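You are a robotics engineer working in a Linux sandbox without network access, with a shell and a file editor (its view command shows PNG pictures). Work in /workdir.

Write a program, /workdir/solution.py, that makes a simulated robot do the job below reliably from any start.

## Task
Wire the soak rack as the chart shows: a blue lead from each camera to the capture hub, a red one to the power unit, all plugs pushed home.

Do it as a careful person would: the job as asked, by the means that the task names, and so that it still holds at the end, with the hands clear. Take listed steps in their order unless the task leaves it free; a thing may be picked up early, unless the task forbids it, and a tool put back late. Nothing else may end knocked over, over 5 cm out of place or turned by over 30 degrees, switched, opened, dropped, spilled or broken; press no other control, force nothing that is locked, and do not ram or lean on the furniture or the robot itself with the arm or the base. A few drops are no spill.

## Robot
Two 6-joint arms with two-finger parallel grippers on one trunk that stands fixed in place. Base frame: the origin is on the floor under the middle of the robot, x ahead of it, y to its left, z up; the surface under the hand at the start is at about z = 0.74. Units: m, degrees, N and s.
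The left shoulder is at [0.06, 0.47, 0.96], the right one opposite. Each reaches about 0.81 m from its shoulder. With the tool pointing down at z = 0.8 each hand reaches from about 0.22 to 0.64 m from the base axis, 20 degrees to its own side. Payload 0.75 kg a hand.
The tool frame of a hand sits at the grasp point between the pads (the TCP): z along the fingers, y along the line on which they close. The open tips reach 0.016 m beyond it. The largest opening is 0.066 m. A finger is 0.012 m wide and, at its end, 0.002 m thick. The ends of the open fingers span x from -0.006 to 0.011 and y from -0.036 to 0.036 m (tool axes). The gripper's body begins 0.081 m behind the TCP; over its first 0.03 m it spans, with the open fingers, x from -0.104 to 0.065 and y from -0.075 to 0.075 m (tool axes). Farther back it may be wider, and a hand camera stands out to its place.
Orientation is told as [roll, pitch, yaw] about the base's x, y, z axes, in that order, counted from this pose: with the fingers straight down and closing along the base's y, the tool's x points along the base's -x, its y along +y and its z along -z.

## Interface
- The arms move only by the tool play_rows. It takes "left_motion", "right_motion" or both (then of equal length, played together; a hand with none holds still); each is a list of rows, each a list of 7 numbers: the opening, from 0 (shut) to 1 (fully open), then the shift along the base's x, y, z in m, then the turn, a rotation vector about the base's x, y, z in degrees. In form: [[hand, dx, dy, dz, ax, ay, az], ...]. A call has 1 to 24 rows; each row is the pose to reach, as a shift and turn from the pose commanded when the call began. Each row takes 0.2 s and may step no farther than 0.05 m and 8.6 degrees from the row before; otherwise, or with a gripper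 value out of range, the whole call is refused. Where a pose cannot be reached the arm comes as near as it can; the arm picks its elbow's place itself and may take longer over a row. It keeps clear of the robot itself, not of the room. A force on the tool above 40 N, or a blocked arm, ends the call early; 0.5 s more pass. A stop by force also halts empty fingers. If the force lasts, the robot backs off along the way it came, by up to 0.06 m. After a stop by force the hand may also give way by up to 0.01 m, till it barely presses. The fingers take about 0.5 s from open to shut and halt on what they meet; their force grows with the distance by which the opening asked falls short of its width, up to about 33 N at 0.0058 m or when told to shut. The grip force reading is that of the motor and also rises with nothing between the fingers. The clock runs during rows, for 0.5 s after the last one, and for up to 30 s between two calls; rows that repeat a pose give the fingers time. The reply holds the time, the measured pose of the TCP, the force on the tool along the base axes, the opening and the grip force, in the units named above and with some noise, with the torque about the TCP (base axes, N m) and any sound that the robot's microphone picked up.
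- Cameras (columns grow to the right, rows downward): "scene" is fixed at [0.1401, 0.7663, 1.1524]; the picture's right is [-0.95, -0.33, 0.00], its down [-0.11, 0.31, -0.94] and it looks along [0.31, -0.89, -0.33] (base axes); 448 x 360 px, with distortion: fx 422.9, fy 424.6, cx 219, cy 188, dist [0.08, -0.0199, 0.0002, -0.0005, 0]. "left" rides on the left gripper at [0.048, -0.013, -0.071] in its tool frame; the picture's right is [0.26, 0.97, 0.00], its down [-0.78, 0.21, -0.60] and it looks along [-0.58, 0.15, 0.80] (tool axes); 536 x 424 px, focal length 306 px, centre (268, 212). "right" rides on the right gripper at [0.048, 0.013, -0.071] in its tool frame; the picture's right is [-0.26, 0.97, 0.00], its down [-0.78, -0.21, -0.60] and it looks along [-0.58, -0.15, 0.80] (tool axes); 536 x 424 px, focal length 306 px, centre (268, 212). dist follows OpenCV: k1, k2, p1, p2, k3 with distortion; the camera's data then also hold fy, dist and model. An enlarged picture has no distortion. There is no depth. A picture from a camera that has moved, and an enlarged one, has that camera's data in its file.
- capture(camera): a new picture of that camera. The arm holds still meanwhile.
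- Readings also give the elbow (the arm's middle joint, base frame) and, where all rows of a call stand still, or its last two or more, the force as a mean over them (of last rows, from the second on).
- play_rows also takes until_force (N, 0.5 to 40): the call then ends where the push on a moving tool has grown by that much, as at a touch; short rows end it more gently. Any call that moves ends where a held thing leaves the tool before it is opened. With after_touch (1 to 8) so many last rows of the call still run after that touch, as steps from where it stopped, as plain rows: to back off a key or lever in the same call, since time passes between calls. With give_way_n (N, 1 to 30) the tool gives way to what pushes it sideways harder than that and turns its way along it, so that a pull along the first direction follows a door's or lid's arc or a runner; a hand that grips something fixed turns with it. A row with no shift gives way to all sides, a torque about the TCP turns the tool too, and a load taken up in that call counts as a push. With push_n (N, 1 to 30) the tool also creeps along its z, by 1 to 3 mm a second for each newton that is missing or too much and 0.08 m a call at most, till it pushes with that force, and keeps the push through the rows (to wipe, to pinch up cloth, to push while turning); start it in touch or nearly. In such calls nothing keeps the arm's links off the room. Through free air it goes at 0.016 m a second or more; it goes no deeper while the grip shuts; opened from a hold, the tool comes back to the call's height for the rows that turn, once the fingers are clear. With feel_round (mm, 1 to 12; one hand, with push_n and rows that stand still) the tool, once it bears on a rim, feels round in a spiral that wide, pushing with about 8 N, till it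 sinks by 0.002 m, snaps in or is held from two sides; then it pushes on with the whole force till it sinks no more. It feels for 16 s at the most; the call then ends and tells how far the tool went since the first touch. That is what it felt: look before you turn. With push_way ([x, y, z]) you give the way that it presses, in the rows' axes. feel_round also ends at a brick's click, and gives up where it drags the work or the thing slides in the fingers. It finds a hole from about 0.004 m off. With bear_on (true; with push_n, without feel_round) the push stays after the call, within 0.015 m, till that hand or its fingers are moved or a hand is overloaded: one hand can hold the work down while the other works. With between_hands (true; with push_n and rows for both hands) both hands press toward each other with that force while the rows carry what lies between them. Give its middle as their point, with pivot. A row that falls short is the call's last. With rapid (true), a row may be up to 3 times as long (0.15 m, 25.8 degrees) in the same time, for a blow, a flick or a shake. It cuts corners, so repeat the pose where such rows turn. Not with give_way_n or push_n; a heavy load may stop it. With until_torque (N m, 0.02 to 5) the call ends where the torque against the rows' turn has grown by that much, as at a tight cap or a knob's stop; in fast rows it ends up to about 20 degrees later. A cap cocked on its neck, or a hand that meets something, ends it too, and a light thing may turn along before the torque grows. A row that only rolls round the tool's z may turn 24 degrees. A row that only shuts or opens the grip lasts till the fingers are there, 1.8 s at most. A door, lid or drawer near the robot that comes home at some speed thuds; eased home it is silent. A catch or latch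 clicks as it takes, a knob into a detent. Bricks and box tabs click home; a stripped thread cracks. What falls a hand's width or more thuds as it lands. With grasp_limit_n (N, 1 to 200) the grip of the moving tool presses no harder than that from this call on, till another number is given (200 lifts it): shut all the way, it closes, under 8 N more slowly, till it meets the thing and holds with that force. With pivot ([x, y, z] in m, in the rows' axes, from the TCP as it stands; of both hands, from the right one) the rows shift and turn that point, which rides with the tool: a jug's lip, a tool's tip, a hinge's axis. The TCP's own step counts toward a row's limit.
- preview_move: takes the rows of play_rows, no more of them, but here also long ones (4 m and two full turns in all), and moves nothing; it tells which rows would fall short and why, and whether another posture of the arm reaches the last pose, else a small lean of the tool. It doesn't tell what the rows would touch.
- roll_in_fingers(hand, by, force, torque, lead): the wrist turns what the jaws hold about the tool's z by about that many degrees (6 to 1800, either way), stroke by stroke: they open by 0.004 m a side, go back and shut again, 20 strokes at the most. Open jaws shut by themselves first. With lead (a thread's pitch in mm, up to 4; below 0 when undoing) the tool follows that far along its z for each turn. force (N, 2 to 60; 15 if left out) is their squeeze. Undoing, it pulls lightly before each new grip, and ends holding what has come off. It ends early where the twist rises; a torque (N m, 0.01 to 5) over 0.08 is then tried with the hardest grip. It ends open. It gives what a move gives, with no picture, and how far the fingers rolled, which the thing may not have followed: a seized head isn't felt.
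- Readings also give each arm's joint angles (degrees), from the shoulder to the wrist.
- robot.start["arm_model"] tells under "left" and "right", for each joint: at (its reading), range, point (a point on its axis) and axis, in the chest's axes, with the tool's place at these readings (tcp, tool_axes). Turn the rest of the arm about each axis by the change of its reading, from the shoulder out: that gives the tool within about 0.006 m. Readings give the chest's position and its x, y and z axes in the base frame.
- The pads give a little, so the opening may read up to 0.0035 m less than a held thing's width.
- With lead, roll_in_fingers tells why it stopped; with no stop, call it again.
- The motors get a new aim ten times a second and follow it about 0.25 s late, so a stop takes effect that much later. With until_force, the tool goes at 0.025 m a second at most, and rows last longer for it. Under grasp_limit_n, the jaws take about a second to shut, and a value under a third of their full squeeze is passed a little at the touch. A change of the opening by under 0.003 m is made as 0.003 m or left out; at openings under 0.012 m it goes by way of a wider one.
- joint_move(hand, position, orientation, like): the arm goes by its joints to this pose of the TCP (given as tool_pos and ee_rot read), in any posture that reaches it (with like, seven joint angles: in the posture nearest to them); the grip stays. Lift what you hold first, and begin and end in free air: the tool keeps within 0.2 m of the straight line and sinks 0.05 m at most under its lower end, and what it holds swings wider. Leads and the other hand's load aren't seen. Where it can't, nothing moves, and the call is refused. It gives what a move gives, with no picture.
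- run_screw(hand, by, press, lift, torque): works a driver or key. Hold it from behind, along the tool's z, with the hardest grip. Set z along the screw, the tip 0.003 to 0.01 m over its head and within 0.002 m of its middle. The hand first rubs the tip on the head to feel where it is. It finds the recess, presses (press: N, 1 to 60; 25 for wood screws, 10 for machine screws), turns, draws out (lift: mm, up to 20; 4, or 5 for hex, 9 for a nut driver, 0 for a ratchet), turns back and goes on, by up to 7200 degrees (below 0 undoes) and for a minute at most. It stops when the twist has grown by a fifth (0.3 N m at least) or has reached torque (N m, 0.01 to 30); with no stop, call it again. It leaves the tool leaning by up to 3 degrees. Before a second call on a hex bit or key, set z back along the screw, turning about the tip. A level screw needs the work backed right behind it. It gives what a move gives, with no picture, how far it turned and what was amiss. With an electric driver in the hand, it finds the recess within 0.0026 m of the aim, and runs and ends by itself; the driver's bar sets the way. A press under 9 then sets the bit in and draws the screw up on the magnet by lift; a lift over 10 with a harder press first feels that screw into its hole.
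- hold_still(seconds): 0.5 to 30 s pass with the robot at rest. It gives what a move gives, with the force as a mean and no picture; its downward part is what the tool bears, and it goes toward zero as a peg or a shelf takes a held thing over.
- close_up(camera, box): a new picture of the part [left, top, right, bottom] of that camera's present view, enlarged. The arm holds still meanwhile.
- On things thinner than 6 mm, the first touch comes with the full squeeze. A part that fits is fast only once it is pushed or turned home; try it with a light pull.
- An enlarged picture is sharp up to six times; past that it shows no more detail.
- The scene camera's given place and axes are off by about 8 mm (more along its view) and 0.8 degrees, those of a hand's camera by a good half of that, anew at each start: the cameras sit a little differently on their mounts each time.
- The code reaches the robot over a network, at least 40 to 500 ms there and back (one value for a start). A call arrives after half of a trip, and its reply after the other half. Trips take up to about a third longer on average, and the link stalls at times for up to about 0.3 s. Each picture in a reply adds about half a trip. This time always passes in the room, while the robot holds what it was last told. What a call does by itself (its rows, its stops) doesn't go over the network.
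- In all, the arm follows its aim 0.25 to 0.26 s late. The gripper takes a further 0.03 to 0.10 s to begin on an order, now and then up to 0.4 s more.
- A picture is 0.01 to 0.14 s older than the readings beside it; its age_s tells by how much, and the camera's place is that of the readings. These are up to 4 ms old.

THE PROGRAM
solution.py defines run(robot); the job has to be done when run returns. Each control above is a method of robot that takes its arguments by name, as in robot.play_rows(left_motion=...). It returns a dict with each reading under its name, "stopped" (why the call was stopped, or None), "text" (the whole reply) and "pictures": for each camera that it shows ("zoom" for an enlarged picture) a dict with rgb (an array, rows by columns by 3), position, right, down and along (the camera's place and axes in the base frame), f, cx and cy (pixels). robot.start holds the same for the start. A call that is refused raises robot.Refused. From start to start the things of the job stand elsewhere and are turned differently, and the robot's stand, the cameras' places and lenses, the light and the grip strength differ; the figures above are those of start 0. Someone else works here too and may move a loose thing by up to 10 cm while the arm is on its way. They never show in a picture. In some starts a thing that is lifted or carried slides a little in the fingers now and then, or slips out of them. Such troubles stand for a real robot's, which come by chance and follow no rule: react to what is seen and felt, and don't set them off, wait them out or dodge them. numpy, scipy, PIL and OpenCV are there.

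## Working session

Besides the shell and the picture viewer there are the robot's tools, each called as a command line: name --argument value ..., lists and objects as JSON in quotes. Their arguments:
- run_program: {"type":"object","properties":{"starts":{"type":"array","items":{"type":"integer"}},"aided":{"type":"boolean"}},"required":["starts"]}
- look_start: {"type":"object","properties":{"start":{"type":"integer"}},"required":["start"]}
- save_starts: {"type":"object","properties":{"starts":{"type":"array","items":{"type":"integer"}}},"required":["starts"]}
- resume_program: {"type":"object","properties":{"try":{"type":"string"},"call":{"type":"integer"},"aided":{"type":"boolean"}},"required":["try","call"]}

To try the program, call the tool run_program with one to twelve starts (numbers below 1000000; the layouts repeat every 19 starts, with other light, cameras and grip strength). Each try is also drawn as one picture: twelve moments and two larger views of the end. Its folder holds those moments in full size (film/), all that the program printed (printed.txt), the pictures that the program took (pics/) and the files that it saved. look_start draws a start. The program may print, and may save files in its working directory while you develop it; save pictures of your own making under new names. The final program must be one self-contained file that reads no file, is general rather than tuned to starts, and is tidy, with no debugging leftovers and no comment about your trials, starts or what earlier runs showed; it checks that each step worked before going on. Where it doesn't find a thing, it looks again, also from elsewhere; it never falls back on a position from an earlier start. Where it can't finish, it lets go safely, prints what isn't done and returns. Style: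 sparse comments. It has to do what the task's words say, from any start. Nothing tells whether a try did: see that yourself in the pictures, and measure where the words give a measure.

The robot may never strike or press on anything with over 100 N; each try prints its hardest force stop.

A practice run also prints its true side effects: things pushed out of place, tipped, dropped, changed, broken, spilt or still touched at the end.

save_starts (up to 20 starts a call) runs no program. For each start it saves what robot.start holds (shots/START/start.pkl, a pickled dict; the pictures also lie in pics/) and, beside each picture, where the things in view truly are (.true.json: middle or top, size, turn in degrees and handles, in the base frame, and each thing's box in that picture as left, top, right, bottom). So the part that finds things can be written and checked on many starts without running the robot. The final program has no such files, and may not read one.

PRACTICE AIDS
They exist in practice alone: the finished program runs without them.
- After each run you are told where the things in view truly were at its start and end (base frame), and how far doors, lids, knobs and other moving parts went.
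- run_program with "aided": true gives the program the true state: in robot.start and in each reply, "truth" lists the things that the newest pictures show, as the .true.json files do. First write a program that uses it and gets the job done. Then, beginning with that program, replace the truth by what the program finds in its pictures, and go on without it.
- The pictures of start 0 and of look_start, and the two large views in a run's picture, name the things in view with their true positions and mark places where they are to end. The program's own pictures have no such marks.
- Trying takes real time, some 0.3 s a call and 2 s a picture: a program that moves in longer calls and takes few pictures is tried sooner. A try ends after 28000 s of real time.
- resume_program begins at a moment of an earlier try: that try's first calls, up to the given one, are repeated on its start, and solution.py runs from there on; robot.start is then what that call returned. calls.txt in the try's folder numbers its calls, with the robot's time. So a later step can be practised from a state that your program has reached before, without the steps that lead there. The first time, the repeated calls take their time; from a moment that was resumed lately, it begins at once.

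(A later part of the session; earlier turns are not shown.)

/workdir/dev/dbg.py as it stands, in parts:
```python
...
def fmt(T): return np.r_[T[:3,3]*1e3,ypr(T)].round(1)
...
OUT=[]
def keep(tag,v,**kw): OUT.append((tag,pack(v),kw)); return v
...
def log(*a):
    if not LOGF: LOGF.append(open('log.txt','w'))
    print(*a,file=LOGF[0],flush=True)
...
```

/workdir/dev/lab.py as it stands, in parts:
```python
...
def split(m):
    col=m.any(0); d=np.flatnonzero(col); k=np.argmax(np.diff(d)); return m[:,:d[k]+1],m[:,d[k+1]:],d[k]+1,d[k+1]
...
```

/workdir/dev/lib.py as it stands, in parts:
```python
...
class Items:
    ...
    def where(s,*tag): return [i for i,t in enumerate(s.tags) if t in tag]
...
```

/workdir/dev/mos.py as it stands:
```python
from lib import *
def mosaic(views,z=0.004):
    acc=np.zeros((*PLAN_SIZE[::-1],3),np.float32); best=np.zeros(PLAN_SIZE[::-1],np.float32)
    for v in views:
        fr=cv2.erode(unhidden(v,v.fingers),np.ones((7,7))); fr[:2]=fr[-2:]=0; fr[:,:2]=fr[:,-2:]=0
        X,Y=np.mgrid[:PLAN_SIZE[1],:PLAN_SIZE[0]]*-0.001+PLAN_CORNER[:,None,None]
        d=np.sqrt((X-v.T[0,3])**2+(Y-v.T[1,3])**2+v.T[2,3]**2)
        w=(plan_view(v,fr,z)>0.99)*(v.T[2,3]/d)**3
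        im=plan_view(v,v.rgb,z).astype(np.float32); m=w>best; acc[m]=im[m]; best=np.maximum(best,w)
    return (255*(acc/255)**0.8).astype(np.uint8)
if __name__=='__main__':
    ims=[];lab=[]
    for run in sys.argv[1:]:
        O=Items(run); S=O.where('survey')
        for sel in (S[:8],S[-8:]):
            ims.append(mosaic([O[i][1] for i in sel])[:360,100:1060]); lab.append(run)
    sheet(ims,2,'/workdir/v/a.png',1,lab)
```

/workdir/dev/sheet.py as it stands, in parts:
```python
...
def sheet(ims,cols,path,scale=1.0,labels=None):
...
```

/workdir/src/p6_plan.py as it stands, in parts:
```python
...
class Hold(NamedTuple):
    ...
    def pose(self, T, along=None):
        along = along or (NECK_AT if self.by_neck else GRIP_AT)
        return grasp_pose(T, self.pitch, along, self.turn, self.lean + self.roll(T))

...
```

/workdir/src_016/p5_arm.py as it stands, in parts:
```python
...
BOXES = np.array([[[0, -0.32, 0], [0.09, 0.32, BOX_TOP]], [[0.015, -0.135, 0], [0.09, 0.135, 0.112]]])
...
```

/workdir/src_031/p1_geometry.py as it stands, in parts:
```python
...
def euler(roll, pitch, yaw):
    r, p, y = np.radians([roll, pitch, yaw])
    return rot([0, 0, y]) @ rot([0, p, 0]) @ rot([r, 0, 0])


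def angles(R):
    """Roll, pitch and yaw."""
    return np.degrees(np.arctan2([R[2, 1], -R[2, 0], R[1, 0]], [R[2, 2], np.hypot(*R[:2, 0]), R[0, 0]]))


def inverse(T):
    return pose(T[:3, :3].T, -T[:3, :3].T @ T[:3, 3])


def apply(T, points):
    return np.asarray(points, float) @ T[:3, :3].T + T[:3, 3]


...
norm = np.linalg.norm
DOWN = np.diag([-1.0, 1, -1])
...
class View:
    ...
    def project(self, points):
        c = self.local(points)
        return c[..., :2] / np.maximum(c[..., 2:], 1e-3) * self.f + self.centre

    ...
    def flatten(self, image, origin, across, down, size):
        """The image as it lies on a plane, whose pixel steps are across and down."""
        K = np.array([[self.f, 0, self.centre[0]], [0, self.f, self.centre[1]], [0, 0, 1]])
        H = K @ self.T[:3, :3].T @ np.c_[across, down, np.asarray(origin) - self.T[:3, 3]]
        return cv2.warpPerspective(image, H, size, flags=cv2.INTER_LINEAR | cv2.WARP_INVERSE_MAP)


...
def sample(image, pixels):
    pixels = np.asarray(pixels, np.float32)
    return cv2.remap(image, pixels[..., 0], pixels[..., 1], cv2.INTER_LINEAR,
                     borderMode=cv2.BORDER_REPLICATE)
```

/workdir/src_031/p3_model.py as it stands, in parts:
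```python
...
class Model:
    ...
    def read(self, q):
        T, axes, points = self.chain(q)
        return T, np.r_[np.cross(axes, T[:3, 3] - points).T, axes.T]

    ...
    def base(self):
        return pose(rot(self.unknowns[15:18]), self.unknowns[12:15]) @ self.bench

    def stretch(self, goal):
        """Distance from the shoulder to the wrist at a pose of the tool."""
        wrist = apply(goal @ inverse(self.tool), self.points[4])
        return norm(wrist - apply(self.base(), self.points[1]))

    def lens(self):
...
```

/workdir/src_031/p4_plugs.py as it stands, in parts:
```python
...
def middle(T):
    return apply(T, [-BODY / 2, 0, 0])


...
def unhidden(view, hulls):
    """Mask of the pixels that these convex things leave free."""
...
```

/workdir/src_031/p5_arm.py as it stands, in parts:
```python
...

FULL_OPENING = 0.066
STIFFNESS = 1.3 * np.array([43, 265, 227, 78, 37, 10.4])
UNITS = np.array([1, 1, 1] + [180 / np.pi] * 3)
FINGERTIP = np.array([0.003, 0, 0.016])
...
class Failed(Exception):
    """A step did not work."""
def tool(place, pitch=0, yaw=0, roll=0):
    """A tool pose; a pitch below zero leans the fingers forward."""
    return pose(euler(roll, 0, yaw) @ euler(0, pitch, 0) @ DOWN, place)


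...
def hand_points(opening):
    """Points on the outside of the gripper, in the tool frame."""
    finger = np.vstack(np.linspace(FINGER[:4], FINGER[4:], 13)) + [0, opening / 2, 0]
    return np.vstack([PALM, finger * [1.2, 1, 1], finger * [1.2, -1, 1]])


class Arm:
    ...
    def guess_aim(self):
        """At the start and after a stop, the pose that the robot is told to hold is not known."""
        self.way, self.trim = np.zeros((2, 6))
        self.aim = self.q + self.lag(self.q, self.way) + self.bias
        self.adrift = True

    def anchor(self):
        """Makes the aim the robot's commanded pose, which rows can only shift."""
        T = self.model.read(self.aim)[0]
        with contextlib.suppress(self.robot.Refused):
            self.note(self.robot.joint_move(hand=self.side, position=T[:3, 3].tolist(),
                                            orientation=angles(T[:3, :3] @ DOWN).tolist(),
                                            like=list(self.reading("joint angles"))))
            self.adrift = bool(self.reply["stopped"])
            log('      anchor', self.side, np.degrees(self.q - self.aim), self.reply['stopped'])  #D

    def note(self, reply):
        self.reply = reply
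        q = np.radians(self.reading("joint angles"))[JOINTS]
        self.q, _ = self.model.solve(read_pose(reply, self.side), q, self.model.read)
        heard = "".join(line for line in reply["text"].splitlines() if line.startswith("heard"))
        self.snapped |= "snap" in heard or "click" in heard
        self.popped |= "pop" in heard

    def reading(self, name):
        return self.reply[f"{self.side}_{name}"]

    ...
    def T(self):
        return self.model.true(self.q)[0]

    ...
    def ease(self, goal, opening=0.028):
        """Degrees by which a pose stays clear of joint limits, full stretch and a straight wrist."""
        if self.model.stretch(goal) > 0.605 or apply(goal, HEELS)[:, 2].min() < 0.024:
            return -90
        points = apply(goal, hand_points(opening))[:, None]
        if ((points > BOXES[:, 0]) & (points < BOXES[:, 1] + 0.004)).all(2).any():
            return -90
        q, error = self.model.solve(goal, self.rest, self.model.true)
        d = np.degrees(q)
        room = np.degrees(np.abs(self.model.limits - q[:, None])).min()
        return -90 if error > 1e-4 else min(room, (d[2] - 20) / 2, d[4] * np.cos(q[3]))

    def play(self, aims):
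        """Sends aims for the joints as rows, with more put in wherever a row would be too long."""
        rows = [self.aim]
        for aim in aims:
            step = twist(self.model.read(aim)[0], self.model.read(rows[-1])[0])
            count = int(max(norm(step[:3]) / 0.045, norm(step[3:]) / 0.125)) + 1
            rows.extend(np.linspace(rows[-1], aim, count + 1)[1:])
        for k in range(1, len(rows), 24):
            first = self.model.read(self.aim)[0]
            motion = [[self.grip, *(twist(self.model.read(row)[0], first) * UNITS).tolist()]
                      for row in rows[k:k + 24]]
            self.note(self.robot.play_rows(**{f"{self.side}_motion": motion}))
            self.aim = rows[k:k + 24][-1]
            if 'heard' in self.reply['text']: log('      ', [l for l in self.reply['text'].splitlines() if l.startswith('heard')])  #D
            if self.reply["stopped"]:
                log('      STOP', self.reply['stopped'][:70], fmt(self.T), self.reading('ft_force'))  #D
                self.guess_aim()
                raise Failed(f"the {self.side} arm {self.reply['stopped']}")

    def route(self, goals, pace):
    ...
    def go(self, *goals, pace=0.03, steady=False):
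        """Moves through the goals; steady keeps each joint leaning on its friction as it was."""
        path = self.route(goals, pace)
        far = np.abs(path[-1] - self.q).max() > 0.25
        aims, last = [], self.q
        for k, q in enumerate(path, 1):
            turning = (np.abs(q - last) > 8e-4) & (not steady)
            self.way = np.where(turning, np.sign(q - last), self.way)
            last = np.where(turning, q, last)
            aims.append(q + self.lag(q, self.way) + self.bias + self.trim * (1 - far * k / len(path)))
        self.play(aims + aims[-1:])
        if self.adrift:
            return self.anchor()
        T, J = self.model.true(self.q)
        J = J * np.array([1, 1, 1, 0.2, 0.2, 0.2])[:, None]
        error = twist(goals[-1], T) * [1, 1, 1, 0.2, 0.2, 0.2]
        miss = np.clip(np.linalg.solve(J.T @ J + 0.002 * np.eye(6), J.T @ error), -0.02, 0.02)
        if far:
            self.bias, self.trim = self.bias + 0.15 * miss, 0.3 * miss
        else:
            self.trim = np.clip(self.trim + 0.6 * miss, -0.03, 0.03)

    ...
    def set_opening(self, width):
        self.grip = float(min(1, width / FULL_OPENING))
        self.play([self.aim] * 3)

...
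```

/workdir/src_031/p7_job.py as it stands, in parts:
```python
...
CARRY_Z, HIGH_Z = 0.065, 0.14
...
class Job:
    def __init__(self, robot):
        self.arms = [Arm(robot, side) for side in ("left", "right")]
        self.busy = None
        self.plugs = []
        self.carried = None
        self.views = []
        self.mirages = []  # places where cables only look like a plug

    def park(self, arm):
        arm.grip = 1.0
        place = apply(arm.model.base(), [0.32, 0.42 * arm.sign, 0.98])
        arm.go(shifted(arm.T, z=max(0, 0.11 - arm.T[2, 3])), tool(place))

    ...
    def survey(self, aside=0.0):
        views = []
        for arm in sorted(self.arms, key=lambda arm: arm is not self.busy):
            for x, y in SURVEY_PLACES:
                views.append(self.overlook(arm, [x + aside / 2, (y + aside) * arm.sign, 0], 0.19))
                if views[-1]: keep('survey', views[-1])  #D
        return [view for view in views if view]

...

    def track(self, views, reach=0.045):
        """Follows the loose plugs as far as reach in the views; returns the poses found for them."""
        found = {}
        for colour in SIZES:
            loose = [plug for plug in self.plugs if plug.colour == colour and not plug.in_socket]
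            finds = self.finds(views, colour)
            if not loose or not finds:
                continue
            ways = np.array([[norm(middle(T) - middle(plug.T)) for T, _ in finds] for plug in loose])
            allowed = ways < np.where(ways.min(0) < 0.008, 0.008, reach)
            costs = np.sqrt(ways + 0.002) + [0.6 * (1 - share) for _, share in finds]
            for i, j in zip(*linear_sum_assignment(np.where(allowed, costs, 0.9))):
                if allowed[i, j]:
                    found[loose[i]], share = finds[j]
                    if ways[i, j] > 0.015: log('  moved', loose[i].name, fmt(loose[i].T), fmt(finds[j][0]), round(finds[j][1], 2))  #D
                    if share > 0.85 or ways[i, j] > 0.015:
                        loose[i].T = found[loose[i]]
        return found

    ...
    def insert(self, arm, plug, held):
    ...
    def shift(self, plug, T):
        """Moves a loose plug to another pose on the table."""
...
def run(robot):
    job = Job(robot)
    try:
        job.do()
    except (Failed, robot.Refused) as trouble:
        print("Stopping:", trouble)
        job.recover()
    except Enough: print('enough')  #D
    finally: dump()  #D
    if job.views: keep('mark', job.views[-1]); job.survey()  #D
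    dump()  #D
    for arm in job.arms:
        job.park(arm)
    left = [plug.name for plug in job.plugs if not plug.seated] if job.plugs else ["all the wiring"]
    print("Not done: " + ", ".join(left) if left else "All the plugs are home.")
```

View /workdir/v/a.png

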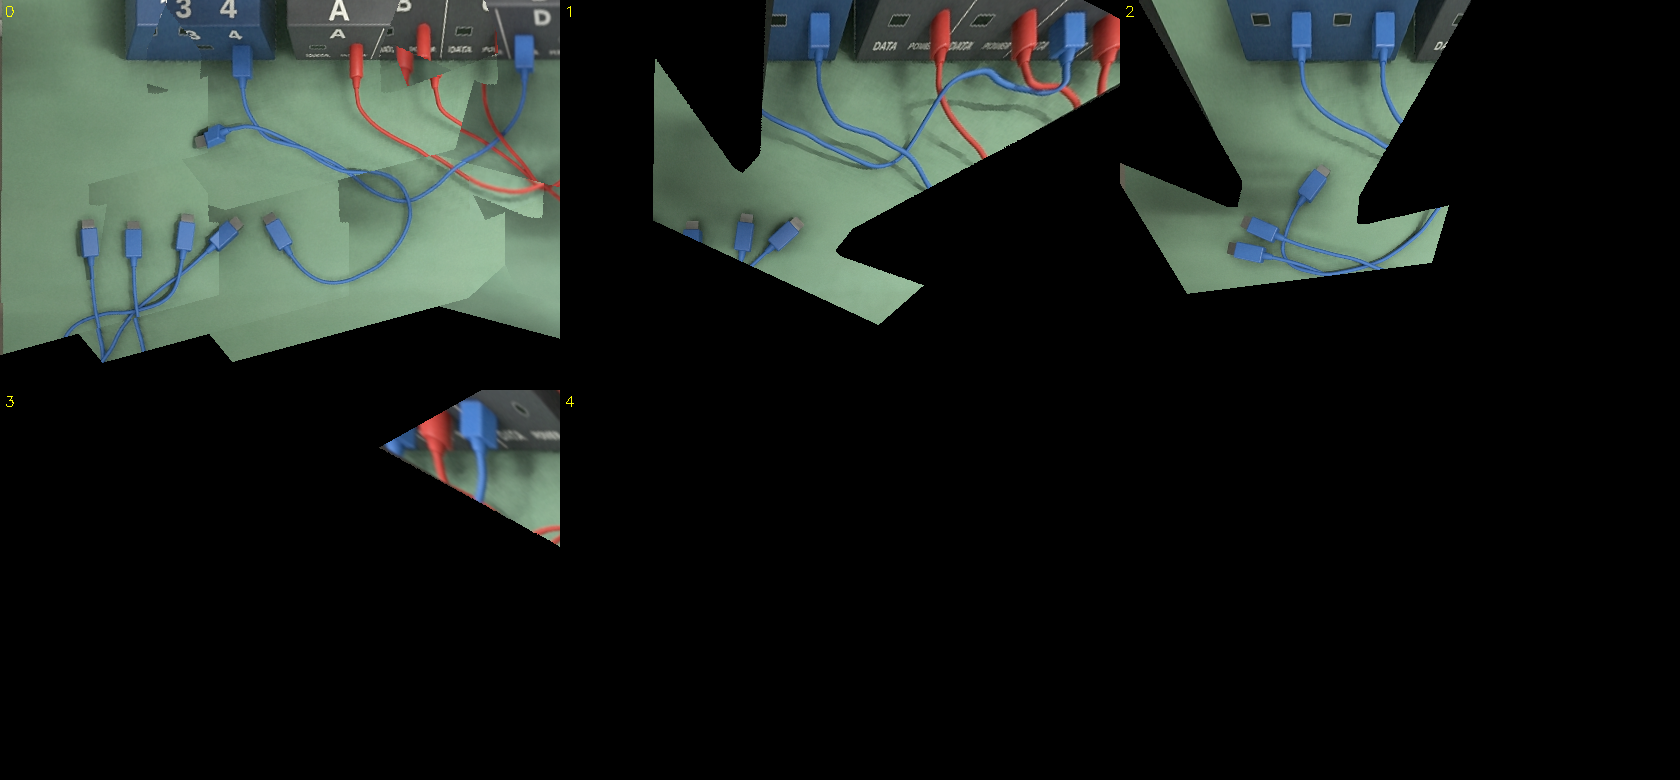

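```bash
cd /workdir/dev && python3 - <<'EOF'
from mos import *
ims=[];lab=[]
for run,ys in (('032_start61',(0.30,0.06,-0.09)),('032_start70',(0.06,0.33,-0.3)),('032_start59',(0.08,0.28,-0.3)),('032_start60',(0.08,0.28,-0.1))):
    O=Items(run); S=O.where('survey')[:12]
    for y in ys:
        p=np.array([-0.19,y,0.003])
        vs=[O[i][1] for i in S]
        def sc(v):
            px=v.project(p+np.array([[0,0,0],[-.04,0,0],[0,.04,0],[0,-.04,0],[.04,0,0]])); ok=((px>0)&(px<v.size)).all(1)
            return (ok*sample(unhidden(v,v.fingers),px[None])[0]).sum()-norm(v.T[:3,3]-p)
        v=max(vs,key=sc)
        im=v.flatten(v.rgb,[-0.09,y+0.08,0.003],[0,-1/2800,0],[-1/2800,0,0],(448,500))
        ims.append((255*(im/255.)**.8).astype(np.uint8)); lab.append(f'{run} {y}')
sheet(ims,4,'/workdir/v/a.png',1,lab)
EOF
```

```text
(no output)
```

View /workdir/v/a.png

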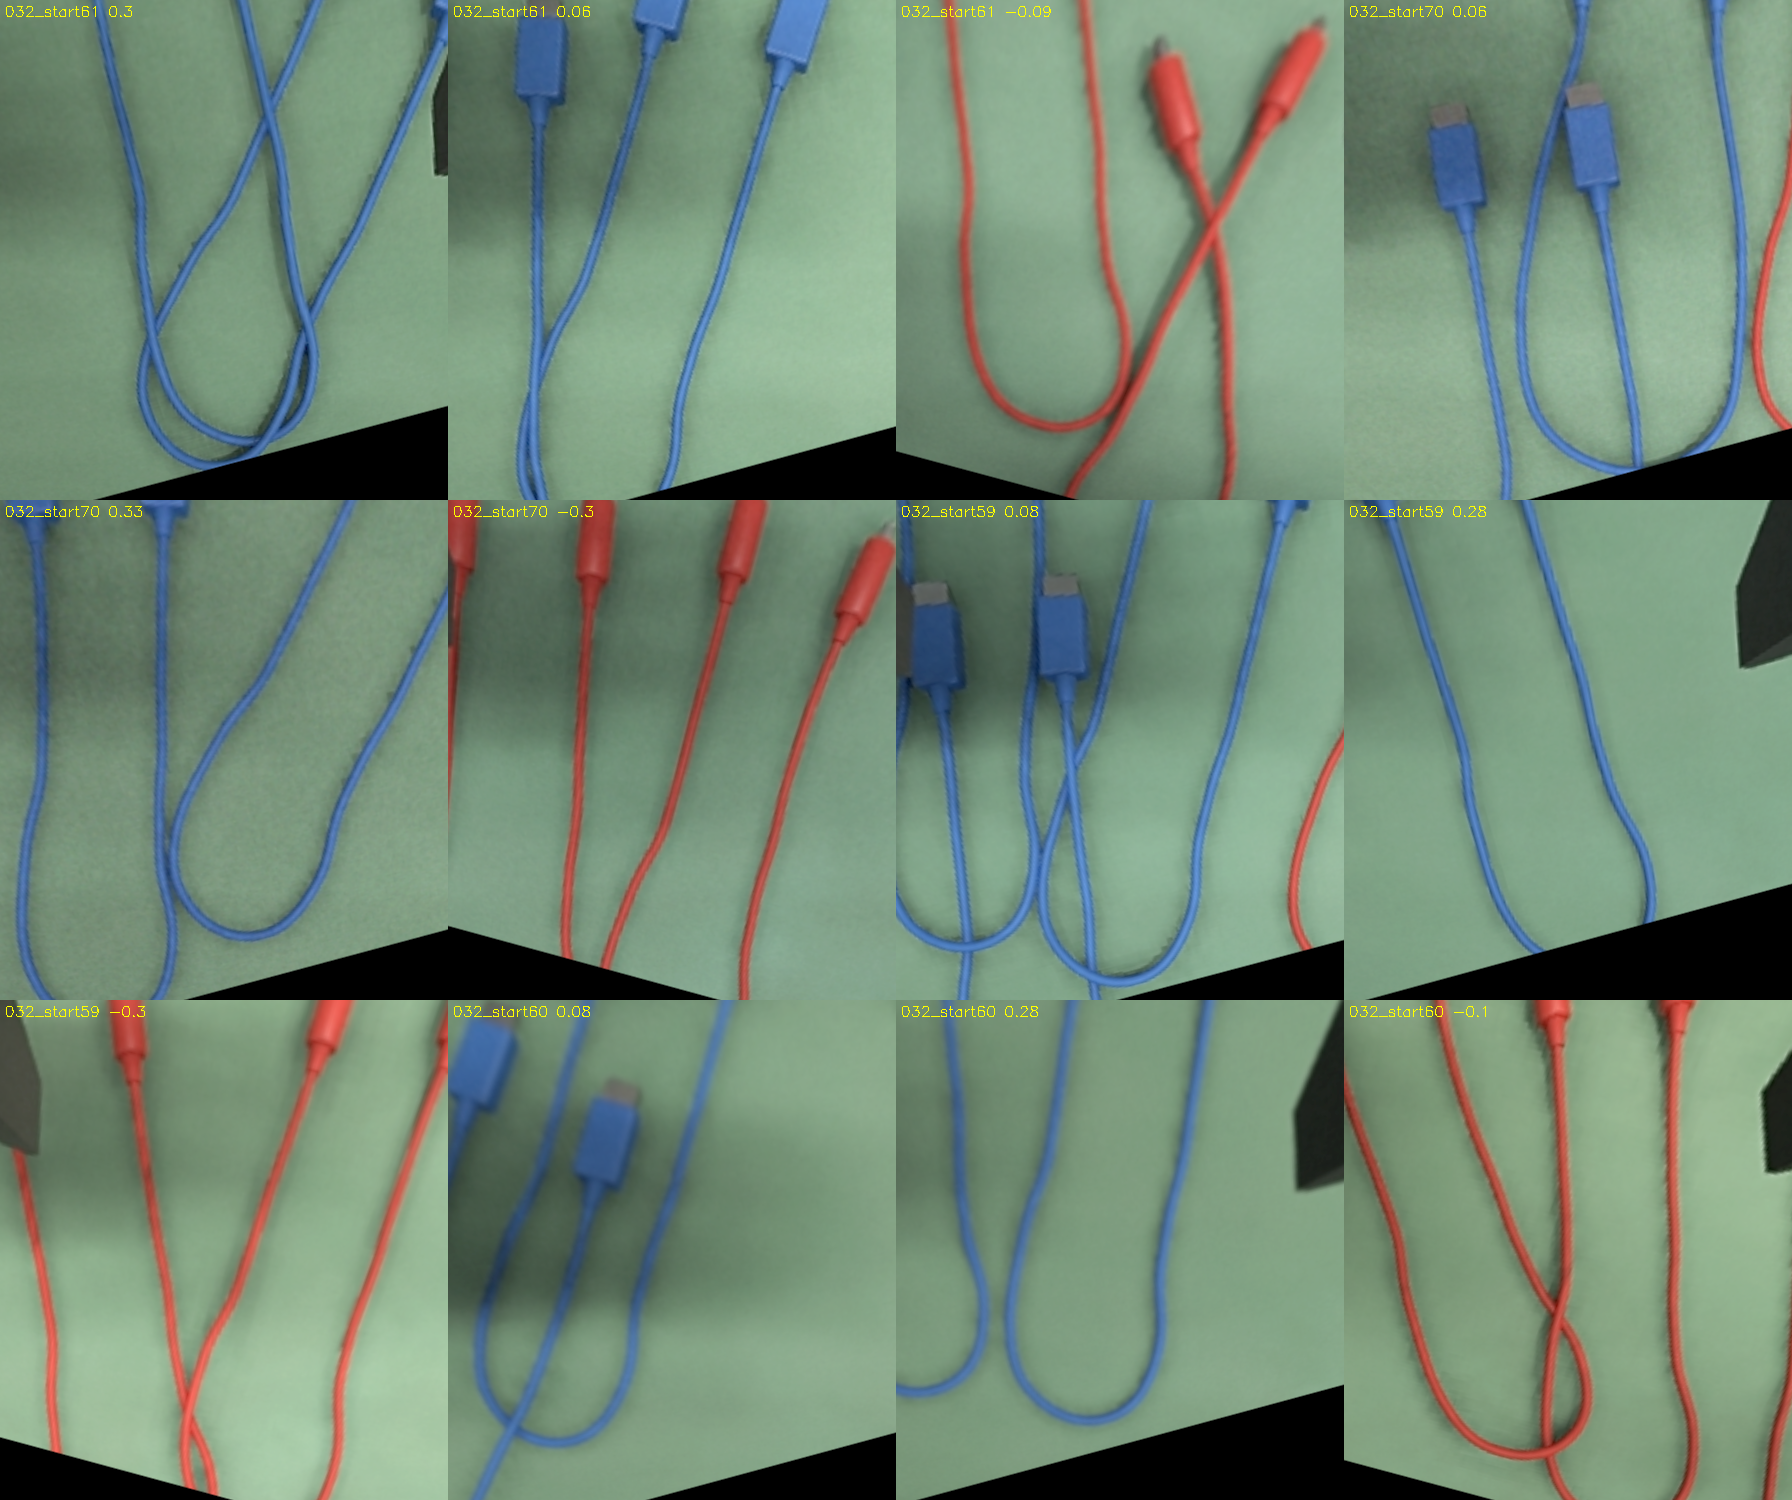

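```bash
cd /workdir/dev && cat > t52.py <<'EOF'
from lib import *
import re,os
P=[]
def arr(s): return np.array(s.split(),float)
for f in sorted(glob.glob('/workdir/runs/0[23]*/log.txt')):
    if f[14:17] not in ('021','024','028','031','032'): continue
    last=None
    for l in open(f):
        m=re.findall(r'\[([^\]]*)\]',l)
        if l.startswith('== '): last=arr(m[0])
        elif l.startswith('  close ') and last is not None and float(l.split(']')[1].split()[0])>0.7:
            P.append((last,arr(m[0]))); last=None
def T(a): return pose(euler(*a[3:]),a[:3]/1e3)
P=[(T(a),T(b)) for a,b in P if a[2]<20 and b[2]<20]
P=[p for p in P if norm(middle(p[0])-middle(p[1]))>0.008]
print(len(P))
for x in (-0.04,-0.028,-0.014,-0.007,0,0.005,0.01,0.02):
    d=np.array([norm((apply(a,[x,0,0])-apply(b,[x,0,0]))[:2]) for a,b in P])*1e3
    print(x,np.percentile(d,[25,50,75,90]),(d>20).sum())
EOF
python3 t52.py; cd ..; diff src/p6_plan.py src_031/p6_plan.py; diff src/p7_job.py src_031/p7_job.py
```

```text
331
-0.04 [19.27 30.67 41.55 87.17] 246
-0.028 [14.42 19.97 28.24 77.55] 165
-0.014 [10.06 12.81 22.4  73.32] 92
-0.007 [11.16 15.31 22.65 72.03] 99
0 [13.63 20.1  25.65 67.17] 167
0.005 [16.17 23.3  30.18 61.14] 203
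0.01 [19.03 26.38 35.59 66.2 ] 240
0.02 [25.25 33.58 46.71 69.66] 283
213,214c213,214
<     def upset(first, waiting):
<         """A lead's first plug should not cross the second or drag it, nor its cable bow onto a lead."""
---
>     def upset(first):
>         """A lead's first plug should neither cross over the second nor drag it."""
216,219c216,217
<         side = np.sign(y - mate)
<         beyond = side * (goal - mate)
<         beside = any(0 < side * (lane_of(lead) - y) < 0.15 for lead in waiting)
<         return 25 * max(0, 0.02 - beyond) + 10 * max(0, beyond - 0.25) + abs(goal - y) + 0.3 * beside
---
>         beyond = np.sign(y - mate) * (goal - mate)
>         return 25 * max(0, 0.02 - beyond) + 10 * max(0, beyond - 0.25) + abs(goal - y)
221,223c219
<     leads = sorted(leads, key=rank)
<     return [plug for k, lead in enumerate(leads, 1)
<             for plug in sorted(lead, key=lambda first: upset(first, leads[k:]))]
---
>     return [plug for lead in sorted(leads, key=rank) for plug in sorted(lead, key=upset)]
```

```bash
cd /workdir && cp src_031/p6_plan.py src/p6_plan.py && python3 - <<'EOF'
import re
def sub(f,a,b,n=1):
    s=open(f).read(); assert s.count(a)>=1,(f,a); open(f,'w').write(s.replace(a,b) if n==0 else s.replace(a,b,n))
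sub('src/p3_model.py','''    def stretch(self, goal):
        """Distance from the shoulder to the wrist at a pose of the tool."""
        wrist = apply(goal @ inverse(self.tool), self.points[4])
        return norm(wrist - apply(self.base(), self.points[1]))
''','''    def wrist(self, goal):
        return apply(goal @ inverse(self.tool), self.points[4])

    def stretch(self, goal):
        """Distance from the shoulder to the wrist at a pose of the tool."""
        return norm(self.wrist(goal) - apply(self.base(), self.points[1]))
''')
f='src/p5_arm.py'
sub(f,'''FULL_OPENING = 0.066
''','''FULL_OPENING = 0.066
TRUNK_FRONT = 0.165
''')
sub(f,'''    def anchor(self):
        """Makes the aim the robot's commanded pose, which rows can only shift."""
        T = self.model.read(self.aim)[0]
        with contextlib.suppress(self.robot.Refused):
            self.note(self.robot.joint_move(hand=self.side, position=T[:3, 3].tolist(),
                                            orientation=angles(T[:3, :3] @ DOWN).tolist(),
                                            like=list(self.reading("joint angles"))))
            self.adrift = bool(self.reply["stopped"])
''','''    def anchor(self, aim):
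        """Makes an aim the robot's commanded pose, which rows can only shift."""
        T = self.model.read(aim)[0]
        with contextlib.suppress(self.robot.Refused):
            self.note(self.robot.joint_move(hand=self.side, position=T[:3, 3].tolist(),
                                            orientation=angles(T[:3, :3] @ DOWN).tolist(),
                                            like=np.insert(np.degrees(aim), 2, 0).tolist()))
            self.aim, self.adrift = aim, False
            if self.reply["stopped"]:
                self.guess_aim()
''')
sub(f,"return self.anchor()","return self.anchor(self.aim)")
sub(f,'''        points = apply(goal, hand_points(opening))[:, None]
        if ((points > BOXES[:, 0]) & (points < BOXES[:, 1] + 0.004)).all(2).any():
            return -90
''','''        points = np.vstack([apply(goal, hand_points(opening)), self.model.wrist(goal)])
        if ((points[:, None] > BOXES[:, 0]) & (points[:, None] < BOXES[:, 1] + 0.004)).all(2).any():
            return -90
        if apply(inverse(self.model.base()), points)[:, 0].min() < TRUNK_FRONT:
            return -90
''')
sub(f,'''            if self.reply["stopped"]:
                log('      STOP', self.reply['stopped'][:70], fmt(self.T), self.reading('ft_force'))  #D
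                self.guess_aim()
                raise Failed(f"the {self.side} arm {self.reply['stopped']}")
''','''            if self.reply["stopped"] or "out of reach" in self.reply["text"]:
                log('      STOP', (self.reply['stopped'] or self.reply['text'][self.reply['text'].find('out of reach'):])[:170], fmt(self.T), self.reading('ft_force'))  #D
                self.guess_aim()
                raise Failed(f"the {self.side} arm {self.reply['stopped'] or 'fell short'}")
''')
f='src/p7_job.py'
sub(f,"def track(self, views, reach=0.045):","def track(self, views, reach=0.02):")
sub(f,'''            for i, j in zip(*linear_sum_assignment(np.where(allowed, costs, 0.9))):
''','''            if len({frozenset((loose[i], loose[i].mate)) for i, j in zip(*linear_sum_assignment(np.where(allowed, costs, 0.9))) if allowed[i, j] and ways[i, j] > 0.02}) > 1: log('  AMBIG', colour, 'pic', len(OUT))  #D
            for i, j in zip(*linear_sum_assignment(np.where(allowed, costs, 0.9))):
''')
sub(f,'''        self.carried = None
        arm.set_opening(0.03)

''','''        self.carried = None
        with contextlib.suppress(Failed):
            arm.set_opening(0.03)
        if arm.T[2, 3] > CARRY_Z:
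            arm.anchor(arm.rest)

''')
sub(f,'''    for arm in job.arms:
        job.park(arm)
    left =''','''    for arm in job.arms:
        with contextlib.suppress(Failed):
            job.park(arm)
    left =''')
sub(f,'''    if job.views: keep('mark', job.views[-1]); job.survey()  #D
''','''    with contextlib.suppress(Failed): keep('mark', job.views[-1]); job.survey()  #D
''')
EOF
./mk.sh dev/dbg.py
```

```text
(no output)
```

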